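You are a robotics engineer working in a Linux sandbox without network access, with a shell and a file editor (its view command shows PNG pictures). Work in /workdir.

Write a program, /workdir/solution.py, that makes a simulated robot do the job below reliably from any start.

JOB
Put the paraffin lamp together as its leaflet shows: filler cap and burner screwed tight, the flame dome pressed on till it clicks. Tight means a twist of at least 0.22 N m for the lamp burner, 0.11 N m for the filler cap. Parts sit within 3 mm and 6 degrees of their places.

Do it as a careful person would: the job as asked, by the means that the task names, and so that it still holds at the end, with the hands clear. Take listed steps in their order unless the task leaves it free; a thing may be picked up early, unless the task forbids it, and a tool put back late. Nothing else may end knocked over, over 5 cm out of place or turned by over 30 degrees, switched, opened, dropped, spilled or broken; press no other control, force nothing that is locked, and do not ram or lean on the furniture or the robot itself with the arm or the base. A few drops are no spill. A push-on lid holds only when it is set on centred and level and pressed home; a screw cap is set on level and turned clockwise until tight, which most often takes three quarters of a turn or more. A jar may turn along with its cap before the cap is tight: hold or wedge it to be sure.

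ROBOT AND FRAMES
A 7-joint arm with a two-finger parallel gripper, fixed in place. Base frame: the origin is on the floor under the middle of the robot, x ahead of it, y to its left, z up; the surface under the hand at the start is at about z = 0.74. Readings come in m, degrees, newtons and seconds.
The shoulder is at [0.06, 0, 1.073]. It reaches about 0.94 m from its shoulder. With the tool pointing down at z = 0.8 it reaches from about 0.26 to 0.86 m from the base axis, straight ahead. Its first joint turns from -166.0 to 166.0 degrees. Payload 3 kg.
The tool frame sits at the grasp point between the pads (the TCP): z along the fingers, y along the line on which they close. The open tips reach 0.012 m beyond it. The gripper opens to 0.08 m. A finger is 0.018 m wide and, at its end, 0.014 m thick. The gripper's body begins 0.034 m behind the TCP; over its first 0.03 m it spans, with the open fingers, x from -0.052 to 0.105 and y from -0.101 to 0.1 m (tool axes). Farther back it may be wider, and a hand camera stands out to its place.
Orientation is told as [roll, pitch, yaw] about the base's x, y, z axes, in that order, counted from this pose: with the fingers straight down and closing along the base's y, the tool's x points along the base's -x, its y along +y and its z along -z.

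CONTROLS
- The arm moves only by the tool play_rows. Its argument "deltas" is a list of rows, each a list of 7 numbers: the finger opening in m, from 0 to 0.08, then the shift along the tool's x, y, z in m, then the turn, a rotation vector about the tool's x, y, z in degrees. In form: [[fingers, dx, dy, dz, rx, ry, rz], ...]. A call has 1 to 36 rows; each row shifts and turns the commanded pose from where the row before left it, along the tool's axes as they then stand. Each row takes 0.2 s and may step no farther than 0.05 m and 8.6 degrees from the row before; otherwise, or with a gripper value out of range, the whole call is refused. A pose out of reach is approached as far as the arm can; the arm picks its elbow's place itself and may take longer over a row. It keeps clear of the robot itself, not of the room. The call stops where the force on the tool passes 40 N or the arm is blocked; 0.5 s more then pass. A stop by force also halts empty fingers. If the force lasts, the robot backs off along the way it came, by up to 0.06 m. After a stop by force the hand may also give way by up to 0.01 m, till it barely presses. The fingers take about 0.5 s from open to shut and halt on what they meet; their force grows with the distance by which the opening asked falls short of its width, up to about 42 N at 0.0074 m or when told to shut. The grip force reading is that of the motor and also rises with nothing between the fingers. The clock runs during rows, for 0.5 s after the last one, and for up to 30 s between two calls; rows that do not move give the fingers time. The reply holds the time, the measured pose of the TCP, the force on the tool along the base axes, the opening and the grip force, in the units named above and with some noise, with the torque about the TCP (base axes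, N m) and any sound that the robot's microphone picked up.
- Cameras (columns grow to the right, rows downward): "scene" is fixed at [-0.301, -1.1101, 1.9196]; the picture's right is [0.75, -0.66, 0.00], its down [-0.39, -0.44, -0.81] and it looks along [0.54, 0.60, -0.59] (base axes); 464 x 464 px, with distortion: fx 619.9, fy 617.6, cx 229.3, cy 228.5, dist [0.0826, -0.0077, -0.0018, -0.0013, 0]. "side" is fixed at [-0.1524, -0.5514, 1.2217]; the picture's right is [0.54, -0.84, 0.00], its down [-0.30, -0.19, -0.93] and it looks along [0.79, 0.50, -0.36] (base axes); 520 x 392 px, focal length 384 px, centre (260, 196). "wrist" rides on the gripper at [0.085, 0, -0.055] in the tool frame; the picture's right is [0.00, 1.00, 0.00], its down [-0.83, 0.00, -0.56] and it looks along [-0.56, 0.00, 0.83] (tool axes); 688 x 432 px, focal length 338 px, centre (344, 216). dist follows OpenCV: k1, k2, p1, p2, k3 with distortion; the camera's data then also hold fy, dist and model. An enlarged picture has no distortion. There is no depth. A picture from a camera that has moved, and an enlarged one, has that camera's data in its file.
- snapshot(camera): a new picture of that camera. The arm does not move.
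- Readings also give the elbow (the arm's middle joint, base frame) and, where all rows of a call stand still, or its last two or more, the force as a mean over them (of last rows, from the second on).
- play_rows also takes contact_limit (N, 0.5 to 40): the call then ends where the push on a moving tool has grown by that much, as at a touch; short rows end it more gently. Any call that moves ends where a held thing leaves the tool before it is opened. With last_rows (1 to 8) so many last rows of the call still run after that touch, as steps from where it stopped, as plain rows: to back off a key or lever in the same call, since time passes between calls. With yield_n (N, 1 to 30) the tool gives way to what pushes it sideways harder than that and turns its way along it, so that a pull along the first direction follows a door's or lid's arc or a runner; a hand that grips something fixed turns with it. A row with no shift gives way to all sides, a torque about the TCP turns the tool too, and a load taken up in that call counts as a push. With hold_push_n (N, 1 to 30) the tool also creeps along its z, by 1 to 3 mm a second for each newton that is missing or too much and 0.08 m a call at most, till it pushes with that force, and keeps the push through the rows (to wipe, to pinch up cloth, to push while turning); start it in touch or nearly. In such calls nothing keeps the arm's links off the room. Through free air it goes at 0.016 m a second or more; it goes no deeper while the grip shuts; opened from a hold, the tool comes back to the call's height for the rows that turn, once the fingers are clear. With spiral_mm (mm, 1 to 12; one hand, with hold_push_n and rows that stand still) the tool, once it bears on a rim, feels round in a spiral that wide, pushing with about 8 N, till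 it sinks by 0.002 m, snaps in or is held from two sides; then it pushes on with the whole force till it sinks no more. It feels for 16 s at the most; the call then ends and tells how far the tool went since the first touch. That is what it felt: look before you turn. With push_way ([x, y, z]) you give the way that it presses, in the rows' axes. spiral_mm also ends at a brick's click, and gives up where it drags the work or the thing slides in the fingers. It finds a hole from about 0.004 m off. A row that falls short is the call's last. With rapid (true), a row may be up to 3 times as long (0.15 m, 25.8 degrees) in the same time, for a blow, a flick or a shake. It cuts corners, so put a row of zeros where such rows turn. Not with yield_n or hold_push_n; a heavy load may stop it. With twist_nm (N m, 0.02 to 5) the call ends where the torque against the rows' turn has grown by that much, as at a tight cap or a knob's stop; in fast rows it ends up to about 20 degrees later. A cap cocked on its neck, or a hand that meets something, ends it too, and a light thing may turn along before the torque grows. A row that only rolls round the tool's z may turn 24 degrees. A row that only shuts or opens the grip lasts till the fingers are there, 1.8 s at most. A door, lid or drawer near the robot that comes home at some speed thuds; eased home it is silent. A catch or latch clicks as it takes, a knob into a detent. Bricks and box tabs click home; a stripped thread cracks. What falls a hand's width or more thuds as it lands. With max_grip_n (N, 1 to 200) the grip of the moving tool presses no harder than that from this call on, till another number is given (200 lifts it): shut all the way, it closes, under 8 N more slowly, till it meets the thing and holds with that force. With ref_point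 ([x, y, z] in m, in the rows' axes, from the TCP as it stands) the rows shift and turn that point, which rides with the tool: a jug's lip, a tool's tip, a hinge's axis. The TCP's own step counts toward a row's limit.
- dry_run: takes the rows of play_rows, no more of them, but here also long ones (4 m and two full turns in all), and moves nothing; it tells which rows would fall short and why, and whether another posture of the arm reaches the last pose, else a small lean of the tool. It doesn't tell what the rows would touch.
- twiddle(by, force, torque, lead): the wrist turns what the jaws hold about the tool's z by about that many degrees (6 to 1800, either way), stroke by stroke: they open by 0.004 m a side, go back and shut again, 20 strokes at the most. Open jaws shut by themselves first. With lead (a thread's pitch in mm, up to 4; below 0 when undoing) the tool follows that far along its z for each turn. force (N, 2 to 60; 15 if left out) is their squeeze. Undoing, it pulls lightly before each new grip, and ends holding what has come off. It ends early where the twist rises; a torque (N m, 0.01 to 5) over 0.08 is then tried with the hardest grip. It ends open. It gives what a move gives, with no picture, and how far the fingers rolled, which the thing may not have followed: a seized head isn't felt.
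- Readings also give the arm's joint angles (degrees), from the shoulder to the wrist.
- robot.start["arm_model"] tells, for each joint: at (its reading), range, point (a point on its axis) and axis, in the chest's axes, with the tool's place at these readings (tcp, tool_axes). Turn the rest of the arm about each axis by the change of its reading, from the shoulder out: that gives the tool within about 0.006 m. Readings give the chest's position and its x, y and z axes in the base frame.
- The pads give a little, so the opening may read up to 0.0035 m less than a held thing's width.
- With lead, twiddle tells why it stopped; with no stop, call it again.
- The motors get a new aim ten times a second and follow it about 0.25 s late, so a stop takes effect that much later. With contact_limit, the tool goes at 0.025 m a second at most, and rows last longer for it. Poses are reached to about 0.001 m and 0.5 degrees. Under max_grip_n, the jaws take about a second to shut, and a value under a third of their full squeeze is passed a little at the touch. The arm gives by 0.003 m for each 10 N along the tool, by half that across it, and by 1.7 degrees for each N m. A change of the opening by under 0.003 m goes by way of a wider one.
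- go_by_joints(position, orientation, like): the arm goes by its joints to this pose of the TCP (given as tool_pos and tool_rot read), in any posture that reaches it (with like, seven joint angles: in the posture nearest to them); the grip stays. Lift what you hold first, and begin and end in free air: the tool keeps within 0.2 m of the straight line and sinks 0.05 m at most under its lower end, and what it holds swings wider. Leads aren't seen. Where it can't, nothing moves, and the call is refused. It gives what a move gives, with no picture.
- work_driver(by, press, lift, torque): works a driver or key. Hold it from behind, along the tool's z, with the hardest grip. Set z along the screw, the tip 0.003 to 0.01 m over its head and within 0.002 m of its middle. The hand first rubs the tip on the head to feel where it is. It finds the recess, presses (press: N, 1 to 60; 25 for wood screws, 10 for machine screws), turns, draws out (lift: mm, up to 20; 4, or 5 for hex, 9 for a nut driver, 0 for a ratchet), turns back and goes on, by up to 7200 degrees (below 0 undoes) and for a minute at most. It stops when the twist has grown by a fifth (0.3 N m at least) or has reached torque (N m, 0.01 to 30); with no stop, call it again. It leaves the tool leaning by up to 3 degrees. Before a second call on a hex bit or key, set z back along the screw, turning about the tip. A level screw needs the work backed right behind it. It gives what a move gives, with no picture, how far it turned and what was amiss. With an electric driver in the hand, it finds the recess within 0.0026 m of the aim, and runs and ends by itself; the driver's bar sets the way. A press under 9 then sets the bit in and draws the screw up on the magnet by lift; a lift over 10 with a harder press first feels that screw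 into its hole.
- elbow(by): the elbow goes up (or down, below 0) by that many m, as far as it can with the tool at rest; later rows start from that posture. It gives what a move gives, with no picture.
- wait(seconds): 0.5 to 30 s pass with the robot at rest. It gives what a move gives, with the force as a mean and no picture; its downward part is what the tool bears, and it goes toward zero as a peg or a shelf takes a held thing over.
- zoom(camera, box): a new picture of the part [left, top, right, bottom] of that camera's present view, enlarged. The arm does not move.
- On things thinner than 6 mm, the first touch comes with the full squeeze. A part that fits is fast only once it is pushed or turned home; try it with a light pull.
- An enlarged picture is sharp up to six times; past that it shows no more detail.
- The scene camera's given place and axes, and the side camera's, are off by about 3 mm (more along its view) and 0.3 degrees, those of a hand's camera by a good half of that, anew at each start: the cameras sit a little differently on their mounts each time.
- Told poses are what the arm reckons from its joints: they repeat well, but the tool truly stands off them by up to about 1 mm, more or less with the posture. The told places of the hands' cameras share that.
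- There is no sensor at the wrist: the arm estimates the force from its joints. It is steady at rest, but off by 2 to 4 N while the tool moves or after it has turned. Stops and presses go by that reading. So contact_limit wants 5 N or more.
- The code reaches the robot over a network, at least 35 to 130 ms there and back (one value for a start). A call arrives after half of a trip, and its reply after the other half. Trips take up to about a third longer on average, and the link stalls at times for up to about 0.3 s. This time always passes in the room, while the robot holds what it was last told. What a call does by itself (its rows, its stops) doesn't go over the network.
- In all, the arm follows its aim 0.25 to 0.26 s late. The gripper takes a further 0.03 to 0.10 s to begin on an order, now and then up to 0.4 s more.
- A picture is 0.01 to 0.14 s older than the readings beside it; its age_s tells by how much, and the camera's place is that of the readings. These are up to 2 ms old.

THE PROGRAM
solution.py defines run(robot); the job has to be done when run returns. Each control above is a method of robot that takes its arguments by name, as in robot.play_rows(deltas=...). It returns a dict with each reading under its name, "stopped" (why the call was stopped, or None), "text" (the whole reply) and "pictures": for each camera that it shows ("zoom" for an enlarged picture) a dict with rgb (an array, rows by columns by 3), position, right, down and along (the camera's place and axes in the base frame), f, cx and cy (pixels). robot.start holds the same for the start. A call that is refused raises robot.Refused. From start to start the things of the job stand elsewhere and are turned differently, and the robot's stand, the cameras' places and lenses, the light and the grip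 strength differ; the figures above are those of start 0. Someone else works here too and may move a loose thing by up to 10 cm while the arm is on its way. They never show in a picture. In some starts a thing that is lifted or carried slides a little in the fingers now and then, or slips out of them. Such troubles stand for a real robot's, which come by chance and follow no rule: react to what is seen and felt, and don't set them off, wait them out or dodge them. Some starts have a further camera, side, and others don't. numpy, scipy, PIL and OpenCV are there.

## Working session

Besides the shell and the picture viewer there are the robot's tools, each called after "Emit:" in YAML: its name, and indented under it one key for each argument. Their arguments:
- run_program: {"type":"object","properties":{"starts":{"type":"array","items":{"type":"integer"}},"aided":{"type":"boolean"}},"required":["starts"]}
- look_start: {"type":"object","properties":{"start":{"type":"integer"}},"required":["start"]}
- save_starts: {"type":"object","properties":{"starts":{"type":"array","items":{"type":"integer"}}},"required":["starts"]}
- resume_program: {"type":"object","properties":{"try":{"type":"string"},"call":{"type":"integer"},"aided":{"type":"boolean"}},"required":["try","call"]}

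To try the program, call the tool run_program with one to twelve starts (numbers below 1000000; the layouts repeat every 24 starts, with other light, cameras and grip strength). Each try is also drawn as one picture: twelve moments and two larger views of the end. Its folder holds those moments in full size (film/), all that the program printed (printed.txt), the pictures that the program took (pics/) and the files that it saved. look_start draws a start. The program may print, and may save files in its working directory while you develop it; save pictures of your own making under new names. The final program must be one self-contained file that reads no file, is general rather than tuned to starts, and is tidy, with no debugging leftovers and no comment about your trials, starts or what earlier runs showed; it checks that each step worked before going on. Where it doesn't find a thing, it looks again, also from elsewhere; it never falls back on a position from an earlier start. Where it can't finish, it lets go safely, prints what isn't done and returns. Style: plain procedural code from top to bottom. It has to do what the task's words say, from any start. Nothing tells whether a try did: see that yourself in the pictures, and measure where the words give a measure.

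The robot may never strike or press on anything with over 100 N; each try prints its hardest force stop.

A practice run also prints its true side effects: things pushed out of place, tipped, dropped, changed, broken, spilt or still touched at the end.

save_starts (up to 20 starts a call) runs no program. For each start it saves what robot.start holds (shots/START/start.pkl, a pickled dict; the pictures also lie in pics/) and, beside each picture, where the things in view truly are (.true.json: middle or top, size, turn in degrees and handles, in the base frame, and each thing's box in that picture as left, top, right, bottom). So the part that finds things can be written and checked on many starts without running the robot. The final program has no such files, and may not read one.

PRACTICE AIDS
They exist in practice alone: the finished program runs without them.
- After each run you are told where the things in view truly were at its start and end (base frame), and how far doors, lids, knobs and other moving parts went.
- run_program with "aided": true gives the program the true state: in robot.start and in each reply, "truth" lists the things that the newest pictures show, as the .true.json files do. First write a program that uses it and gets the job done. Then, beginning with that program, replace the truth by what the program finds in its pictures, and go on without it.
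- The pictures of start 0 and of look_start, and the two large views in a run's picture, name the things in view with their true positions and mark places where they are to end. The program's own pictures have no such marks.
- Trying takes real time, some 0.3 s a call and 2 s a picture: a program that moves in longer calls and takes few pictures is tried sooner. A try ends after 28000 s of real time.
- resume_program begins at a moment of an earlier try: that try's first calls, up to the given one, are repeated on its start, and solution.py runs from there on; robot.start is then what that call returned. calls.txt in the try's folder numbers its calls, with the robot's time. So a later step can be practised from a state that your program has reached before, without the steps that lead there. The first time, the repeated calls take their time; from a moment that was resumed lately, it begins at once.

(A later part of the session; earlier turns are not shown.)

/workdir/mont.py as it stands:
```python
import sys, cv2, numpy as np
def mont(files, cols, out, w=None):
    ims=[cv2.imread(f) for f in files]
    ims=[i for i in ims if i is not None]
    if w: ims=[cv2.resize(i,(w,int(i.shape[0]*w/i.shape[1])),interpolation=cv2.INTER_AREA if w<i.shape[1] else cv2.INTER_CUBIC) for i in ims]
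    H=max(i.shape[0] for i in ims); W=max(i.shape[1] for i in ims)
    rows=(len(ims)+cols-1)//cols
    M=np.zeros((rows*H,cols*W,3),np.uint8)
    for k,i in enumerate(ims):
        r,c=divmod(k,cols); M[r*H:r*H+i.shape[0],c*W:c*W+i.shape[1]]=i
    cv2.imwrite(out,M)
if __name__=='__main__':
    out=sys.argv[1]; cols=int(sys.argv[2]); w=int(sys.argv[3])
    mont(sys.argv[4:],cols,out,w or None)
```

Emit:
run_program:
  starts: [4014,5002,6000,7022]

```text
start 4014: the program ran to its end; ended at 791 s after 504 calls; force stops 0; side effects: none; picture: runs/066_start4014/film.png
truly, at the start (base frame, m): lamp tank middle [0.622, -0.017, 0.78], turned -141.0 degrees; wick tube middle [0.766, -0.348, 0.78], turned 71.0 degrees; shade ring middle [0.579, 0.234, 0.746], turned -174.0 degrees; lamp chimney middle [0.885, 0.025, 0.807], turned -153.0 degrees; lamp shade middle [0.768, 0.207, 0.782], turned -19.0 degrees; filler cap middle [0.587, -0.175, 0.749], turned 106.0 degrees; lamp burner middle [0.683, -0.353, 0.799], turned -89.0 degrees; flame dome middle [0.915, -0.061, 0.757], turned 153.0 degrees; wooden wick holder middle [0.683, -0.313, 0.768], turned -89.0 degrees
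truly, at the end (base frame, m): lamp tank middle [0.622, -0.018, 0.78], turned -141.0 degrees; wick tube middle [0.622, -0.018, 0.809], turned 90.0 degrees; shade ring middle [0.623, -0.018, 0.833], turned 144.0 degrees; lamp chimney middle [0.623, -0.019, 0.894], turned -153.0 degrees; lamp shade middle [0.624, -0.018, 0.871], turned -29.0 degrees; filler cap middle [0.579, -0.052, 0.816], turned 116.0 degrees; lamp burner middle [0.622, -0.018, 0.826], turned -80.0 degrees; flame dome middle [0.622, -0.018, 0.844], turned 133.0 degrees
ring: the ring has slipped out of the fingers
The lamp is put together.

start 5002: the program ran to its end; ended at 927 s after 596 calls; force stops 0; side effects: none; picture: runs/066_start5002/film.png
truly, at the start (base frame, m): lamp tank middle [0.677, -0.148, 0.78], turned -123.0 degrees; wick tube middle [0.674, -0.445, 0.78], turned 63.0 degrees; shade ring middle [0.571, 0.074, 0.746], turned -73.0 degrees; lamp chimney middle [0.9, 0.034, 0.807], turned -64.0 degrees; lamp shade middle [0.62, 0.291, 0.782], turned -42.0 degrees; filler cap middle [0.806, -0.438, 0.749], turned -2.0 degrees; lamp burner middle [0.574, -0.44, 0.799], turned -66.0 degrees; flame dome middle [0.523, -0.112, 0.757], turned 172.0 degrees
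truly, at the end (base frame, m): lamp tank middle [0.677, -0.148, 0.78], turned -124.0 degrees; wick tube middle [0.677, -0.147, 0.809], turned 79.0 degrees; shade ring middle [0.678, -0.148, 0.833], turned -94.0 degrees; lamp chimney middle [0.677, -0.147, 0.894], turned -87.0 degrees; lamp shade middle [0.678, -0.147, 0.871], turned -81.0 degrees; filler cap middle [0.647, -0.193, 0.816], turned -167.0 degrees; lamp burner middle [0.677, -0.148, 0.826], turned -60.0 degrees; flame dome middle [0.677, -0.148, 0.844], turned 170.0 degrees
cap: the cap has slipped out of the fingers
cap: it is not clear how the cap lies
The lamp is put together.

start 6000: the program ran to its end; ended at 1239 s after 716 calls; force stops 1, the hardest at 40 N; side effects: none; picture: runs/066_start6000/film.png
truly, at the start (base frame, m): lamp tank middle [0.835, 0.095, 0.78], turned -95.0 degrees; wick tube middle [0.695, -0.204, 0.78], turned 178.0 degrees; shade ring middle [0.558, -0.034, 0.746], turned -96.0 degrees; lamp chimney middle [0.911, -0.101, 0.807], turned 113.0 degrees; lamp shade middle [0.599, 0.313, 0.782], turned -147.0 degrees; filler cap middle [0.67, -0.47, 0.749], turned 44.0 degrees; lamp burner middle [0.534, -0.3, 0.799], turned -62.0 degrees; flame dome middle [0.67, -0.13, 0.757], turned -54.0 degrees
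truly, at the end (base frame, m): lamp tank middle [0.834, 0.097, 0.78], turned -98.0 degrees; wick tube middle [0.834, 0.097, 0.809], turned -167.0 degrees; shade ring middle [0.833, 0.098, 0.833], turned -82.0 degrees; lamp chimney middle [0.911, -0.101, 0.807], turned 113.0 degrees; lamp shade middle [0.599, 0.313, 0.782], turned -147.0 degrees; filler cap middle [0.826, 0.043, 0.816], turned 84.0 degrees; lamp burner middle [0.834, 0.097, 0.826], turned -37.0 degrees; flame dome middle [0.834, 0.097, 0.844], turned -34.0 degrees
ring: the ring is not where it was seen
ring: the ring is not on the lamp
ring: not found: ring
ring: not found: ring
ring: not found: ring
ring: not found: ring
Not done: ring, chimney, shade

start 7022: the program ran to its end; ended at 708 s after 489 calls; force stops 0; side effects: none; picture: runs/066_start7022/film.png
truly, at the start (base frame, m): lamp tank middle [0.601, -0.124, 0.78], turned -100.0 degrees; wick tube middle [0.669, 0.028, 0.78], turned -122.0 degrees; shade ring middle [0.535, 0.096, 0.746], turned -136.0 degrees; lamp chimney middle [0.677, 0.129, 0.807], turned 65.0 degrees; lamp shade middle [0.588, 0.315, 0.782], turned 55.0 degrees; filler cap middle [0.432, -0.337, 0.749], turned -136.0 degrees; lamp burner middle [0.58, -0.365, 0.799], turned -90.0 degrees; flame dome middle [0.692, -0.332, 0.757], turned -13.0 degrees
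truly, at the end (base frame, m): lamp tank middle [0.599, -0.124, 0.78], turned -107.0 degrees; wick tube middle [0.6, -0.124, 0.809], turned -151.0 degrees; shade ring middle [0.6, -0.124, 0.833], turned -157.0 degrees; lamp chimney middle [0.6, -0.123, 0.894], turned 35.0 degrees; lamp shade middle [0.601, -0.123, 0.871], turned 1.0 degrees; filler cap middle [0.583, -0.176, 0.816], turned -123.0 degrees; lamp burner middle [0.599, -0.124, 0.826], turned -94.0 degrees; flame dome middle [0.599, -0.124, 0.844], turned -2.0 degrees
The lamp is put together.
```

```bash
cd /workdir; cd runs/066_start6000; cat printed.txt; grep -n -i -E "stop|force" calls.txt | head; ls pics | grep png | sed 's/.png//' | sort -n | awk -F_ '$1>270' | tr '\n' ' ' | cut -c1-1500
```

```text
ring: the ring is not where it was seen
ring: the ring is not on the lamp
ring: not found: ring
ring: not found: ring
ring: not found: ring
ring: not found: ring
Not done: ring, chimney, shade
283_zoom 284_zoom 288_zoom 312_zoom 324_zoom 327_zoom 330_zoom 333_zoom 337_zoom 340_zoom 343_zoom 346_zoom 349_zoom 352_zoom 355_zoom 362_zoom 386_zoom 387_zoom 395_zoom 408_zoom 415_zoom 416_zoom 430_zoom 450_zoom 456_wrist 458_wrist 460_wrist 462_wrist 464_wrist 468_wrist 470_wrist 472_wrist 480_zoom 492_zoom 500_zoom 501_zoom 516_zoom 521_wrist 523_wrist 525_wrist 527_wrist 529_wrist 534_wrist 536_wrist 538_wrist 542_wrist 544_wrist 546_wrist 548_wrist 550_wrist 555_wrist 557_wrist 559_wrist 562_wrist 564_wrist 566_wrist 568_wrist 570_wrist 575_wrist 577_wrist 579_wrist 585_wrist 587_wrist 590_wrist 592_wrist 594_wrist 598_wrist 600_wrist 602_wrist 606_wrist 608_wrist 610_wrist 612_wrist 614_wrist 619_wrist 621_wrist 623_wrist 626_wrist 628_wrist 630_wrist 632_wrist 634_wrist 639_wrist 641_wrist 643_wrist 649_wrist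 651_wrist 653_wrist 655_wrist 657_wrist 662_wrist 664_wrist 666_wrist 670_wrist 672_wrist 674_wrist 676_wrist 678_wrist 682_wrist 684_wrist 686_wrist 690_wrist 692_wrist 694_wrist 696_wrist 698_wrist 702_wrist 704_wrist 706_wrist 712_wrist 715_wrist 717_wrist 719_wrist 721_wrist 725_wrist 727_wrist 729_wrist 733_wrist 735_wrist 737_wrist 739_wrist 741_wrist 745_wrist 747_wrist 749_wrist 753_wrist 755_wrist 757_wrist 759_wrist 761_wrist 765_wrist 767_wrist 769_wrist 
```

View /workdir/runs/066_start6000/film.png

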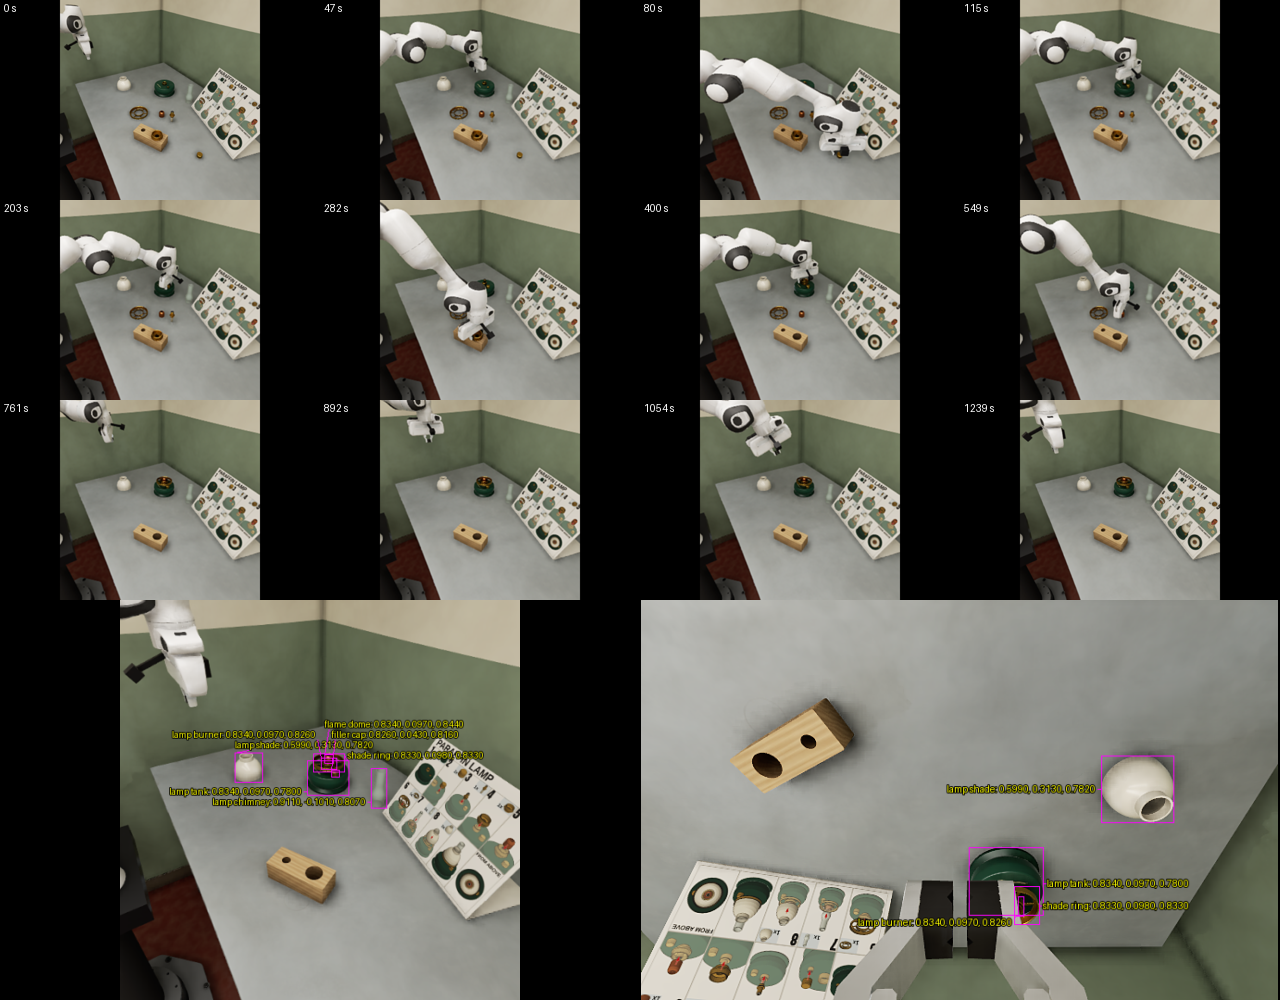

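```bash
cd /workdir; P=runs/066_start6000/pics; python3 mont.py tmp/m.png 3 460 $P/450_zoom.png $P/480_zoom.png $P/492_zoom.png $P/500_zoom.png $P/501_zoom.png $P/516_zoom.png; cat $P/516_zoom.json; sed -n 395,485p runs/066_start6000/calls.txt | awk '{printf "%s:%s:%s ", $1,$2,substr($4,1,4)}'
```

```text
{"position": [0.9066, 0.0567, 0.9425], "right": [-0.5003, -0.8658, -0.0018], "down": [-0.7117, 0.4101, 0.5703], "along": [-0.493, 0.2866, -0.8215], "f": 381.9, "cx": 327.0, "cy": 191.1, "age_s": 0.04}395:585.7:play 396:587.1:play 397:590.1:play 398:591.7:play 399:594.2:wait 400:595.6:play 401:598.5:go_b 402:600.3:go_b 403:601.1:play 404:602.0:play 405:602.8:play 406:603.5:play 407:603.6:zoom 408:605.8:play 409:610.2:play 410:613.0:go_b 411:615.5:go_b 412:615.5:snap 413:617.4:go_b 414:617.5:snap 415:619.4:go_b 416:619.5:snap 417:621.7:go_b 418:621.8:snap 419:624.3:go_b 420:624.4:snap 421:626.9:go_b 422:629.0:go_b 423:631.2:go_b 424:631.3:snap 425:633.8:go_b 426:633.9:snap 427:635.7:go_b 428:635.7:snap 429:649.6:play 430:653.0:go_b 431:653.9:play 432:655.4:play 433:656.2:play 434:657.0:play 435:657.1:zoom 436:658.7:play 437:659.5:play 438:660.3:play 439:661.1:play 440:661.8:play 441:664.2:play 442:665.7:play 443:666.5:play 444:667.3:play 445:668.0:play 446:669.0:play 447:669.0:zoom 448:671.8:play 449:674.9:go_b 450:676.7:go_b 451:677.4:play 452:678.2:play 453:679.0:play 454:679.8:play 455:679.9:zoom 456:680.1:zoom 457:681.5:play 458:682.3:play 459:683.1:play 460:683.9:play 461:684.6:play 462:687.4:play 463:688.2:play 464:689.0:play 465:689.8:play 466:690.5:play 467:693.7:play 468:694.9:play 469:696.7:play 470:696.8:zoom 471:698.9:play 472:703.2:play 473:705.9:go_b 474:708.3:go_b 475:708.4:snap 476:710.4:go_b 477:710.4:snap 478:712.4:go_b 479:712.4:snap 480:714.7:go_b 481:714.8:snap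 482:718.0:go_b 483:718.1:snap 484:721.2:go_b 485:723.4:go_b 
```

View /workdir/tmp/m.png

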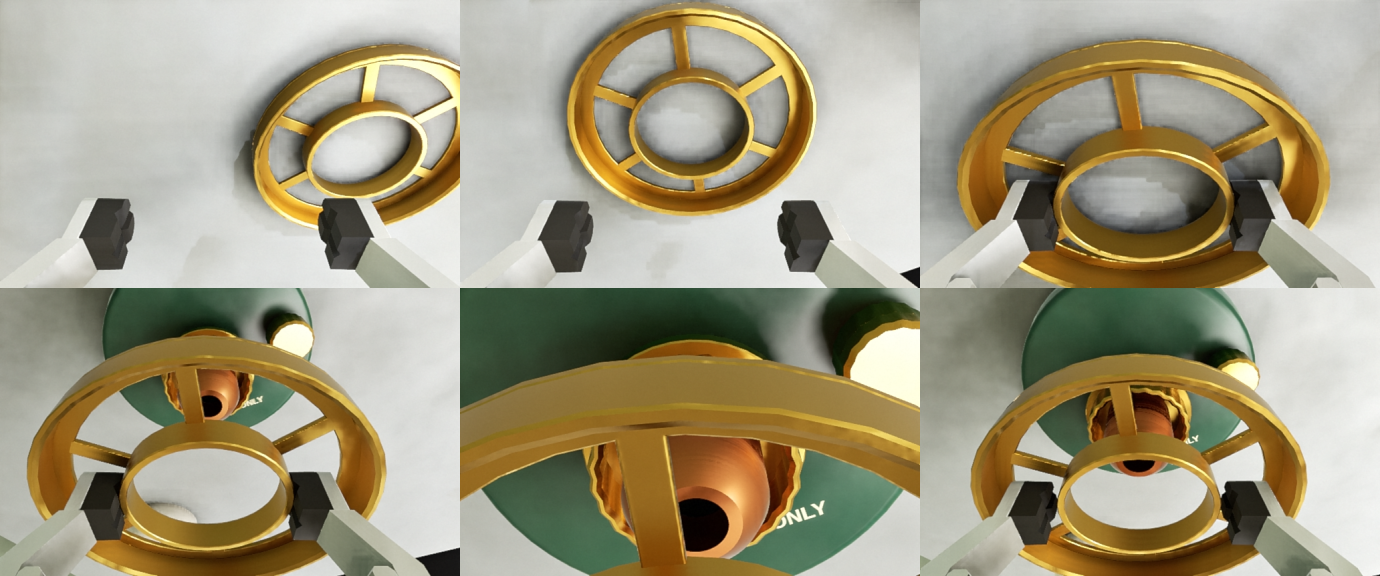

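```bash
cd /workdir; cp -r dev tmp/dev_v2; cat > solution.py <<'E'
import numpy as np, cv2
def run(robot):
    def show(tag, r): print(tag, np.round(np.array(r['tool_pos']) * 1000, 1), r['tool_rot'], r['width'], r['finger_force'], r['force'], r.get('heard') or '', r.get('stopped') or '')
    show('start', robot.start); print(robot.start['text'][:300])
    robot.snapshot(camera='wrist')
    for o in (0.062, 0.065, 0.068, 0.071, 0.074, 0.077):
        show('open %.3f' % o, robot.play_rows(deltas=[[o, 0, 0, 0, 0, 0, 0]] * 2))
        if o in (0.065, 0.071, 0.077): robot.snapshot(camera='wrist')
    from scipy.spatial.transform import Rotation
    R = Rotation.from_euler('xyz', robot.start['tool_rot'], degrees=True).as_matrix() @ np.diag([-1., 1, -1])
    up = R[2] * 0.01
    for o in (0.071, 0.065):
        show('open %.3f' % o, robot.play_rows(deltas=[[o, 0, 0, 0, 0, 0, 0]] * 2))
        show('up', robot.play_rows(deltas=[[o, *up, 0, 0, 0]] * 1)); robot.snapshot(camera='wrist')
        show('down', robot.play_rows(deltas=[[o, *(-up / 5), 0, 0, 0]] * 5, contact_limit=7))
E
```

```text
(no output)
```

Emit:
resume_program:
  try: "066_start6000"
  call: 467

```text
start 6000: the program ran to its end; ended at 714 s after 18 calls; force stops 1, the hardest at 40 N; side effects: pl ring is still touched; picture: runs/067_start6000/film.png
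truly, at the start (base frame, m): lamp tank middle [0.835, 0.095, 0.78], turned -95.0 degrees; wick tube middle [0.695, -0.204, 0.78], turned 178.0 degrees; shade ring middle [0.558, -0.034, 0.746], turned -96.0 degrees; lamp chimney middle [0.911, -0.101, 0.807], turned 113.0 degrees; lamp shade middle [0.599, 0.313, 0.782], turned -147.0 degrees; filler cap middle [0.67, -0.47, 0.749], turned 44.0 degrees; lamp burner middle [0.534, -0.3, 0.799], turned -62.0 degrees; flame dome middle [0.67, -0.13, 0.757], turned -54.0 degrees
truly, at the end (base frame, m): lamp tank middle [0.834, 0.098, 0.78], turned -98.0 degrees; wick tube middle [0.834, 0.098, 0.809], turned -167.0 degrees; shade ring middle [0.834, 0.098, 0.835], turned -84.0 degrees; lamp chimney middle [0.911, -0.101, 0.807], turned 113.0 degrees; lamp shade middle [0.599, 0.313, 0.782], turned -147.0 degrees; filler cap middle [0.826, 0.043, 0.816], turned 84.0 degrees; lamp burner middle [0.834, 0.098, 0.826], turned -37.0 degrees; flame dome middle [0.834, 0.098, 0.844], turned -33.0 degrees
start [833.   98.8 839.2] [0.0, -0.6, 150.0] 0.0597 25.4 [0.3, -0.6, 0.5]  stopped in row 11: the force on the tool changed by as much as was asked; the commanded pose now lies on the row's line, as far along as the tool got
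clock: 693.7
tool_pos: [0.833, 0.0988, 0.8392]
tool_rot: [0.0, -0.6, 150.0]
force: [0.3, -0.6, 0.5]
wrist_torque: [0.04, -0.01, 0.0]
width: 0.0597
finger_force: 25.4
joint angles: [5.8, 60.6, 2.5, 57.7, -2.1, 62.1, -142.0]
elbow: [0.374, 0.0349, 1.156]
joints allow a turn about the tool's z of: [280
open 0.062 [832.7  98.7 839.1] [0.0, -0.6, 150.0] 0.0638 0.0 [0.5, -0.8, 0.5]  
open 0.065 [832.7  98.7 839.2] [0.0, -0.6, 150.0] 0.0639 0.1 [0.9, -0.8, 0.7]  
open 0.068 [832.7  98.6 839.2] [0.0, -0.6, 150.0] 0.0678 0.0 [0.8, -0.8, 0.4]  
open 0.071 [832.7  98.7 839.2] [0.0, -0.6, 150.0] 0.0687 0.0 [1.0, -0.9, 0.5]  
open 0.074 [832.7  98.7 839.2] [0.0, -0.6, 150.0] 0.0697 0.1 [1.1, -0.8, 0.5]  
open 0.077 [832.9  97.  841.1] [0.2, -0.5, 150.0] 0.075 0.0 [-2.0, -4.1, 2.8]  
open 0.071 [832.5  98.1 839.3] [0.3, -0.9, 150.0] 0.0711 0.6 [-1.2, -2.1, 0.9]  
up [832.4  98.3 848.5] [0.2, -1.0, 150.0] 0.0711 0.1 [-0.6, -0.9, 0.0]  
down [832.3  98.4 839.5] [0.3, -1.0, 150.0] 0.0711 0.0 [-0.2, 0.5, 1.2]  
open 0.065 [832.2  99.1 839. ] [0.2, -0.9, 149.9] 0.0649 0.2 [0.2, 0.5, 0.8]  
up [832.4  98.2 848.1] [0.1, -0.9, 149.9] 0.0649 0.0 [0.2, 0.4, -1.5]  
down [832.7  98.6 839.1] [0.1, -0.9, 149.9] 0.0649 0.2 [0.3, -0.5, 2.0]
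```

```bash
cd /workdir; cp tmp/final_v2.py solution.py; R=$(ls -d runs/067*); cat $R/printed.txt; ls $R/pics | grep png | sort -n | tail -8
```

```text
start [833.   98.8 839.2] [0.0, -0.6, 150.0] 0.0597 25.4 [0.3, -0.6, 0.5]  stopped in row 11: the force on the tool changed by as much as was asked; the commanded pose now lies on the row's line, as far along as the tool got
clock: 693.7
tool_pos: [0.833, 0.0988, 0.8392]
tool_rot: [0.0, -0.6, 150.0]
force: [0.3, -0.6, 0.5]
wrist_torque: [0.04, -0.01, 0.0]
width: 0.0597
finger_force: 25.4
joint angles: [5.8, 60.6, 2.5, 57.7, -2.1, 62.1, -142.0]
elbow: [0.374, 0.0349, 1.156]
joints allow a turn about the tool's z of: [280
open 0.062 [832.7  98.7 839.1] [0.0, -0.6, 150.0] 0.0638 0.0 [0.5, -0.8, 0.5]  
open 0.065 [832.7  98.7 839.2] [0.0, -0.6, 150.0] 0.0639 0.1 [0.9, -0.8, 0.7]  
open 0.068 [832.7  98.6 839.2] [0.0, -0.6, 150.0] 0.0678 0.0 [0.8, -0.8, 0.4]  
open 0.071 [832.7  98.7 839.2] [0.0, -0.6, 150.0] 0.0687 0.0 [1.0, -0.9, 0.5]  
open 0.074 [832.7  98.7 839.2] [0.0, -0.6, 150.0] 0.0697 0.1 [1.1, -0.8, 0.5]  
open 0.077 [832.9  97.  841.1] [0.2, -0.5, 150.0] 0.075 0.0 [-2.0, -4.1, 2.8]  
open 0.071 [832.5  98.1 839.3] [0.3, -0.9, 150.0] 0.0711 0.6 [-1.2, -2.1, 0.9]  
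up [832.4  98.3 848.5] [0.2, -1.0, 150.0] 0.0711 0.1 [-0.6, -0.9, 0.0]  
down [832.3  98.4 839.5] [0.3, -1.0, 150.0] 0.0711 0.0 [-0.2, 0.5, 1.2]  
open 0.065 [832.2  99.1 839. ] [0.2, -0.9, 149.9] 0.0649 0.2 [0.2, 0.5, 0.8]  
up [832.4  98.2 848.1] [0.1, -0.9, 149.9] 0.0649 0.0 [0.2, 0.4, -1.5]  
down [832.7  98.6 839.1] [0.1, -0.9, 149.9] 0.0649 0.2 [0.3, -0.5, 2.0]  
515_wrist.png
518_wrist.png
521_wrist.png
524_wrist.png
527_wrist.png
531_wrist.png
```

```bash
cd /workdir; ls; cmp solution.py tmp/final_v2.py && echo same; wc -l solution.py
```

```text
dev
mont.py
pics
runs
shots
solution.py
start0
tmp
same
1593 solution.py
```

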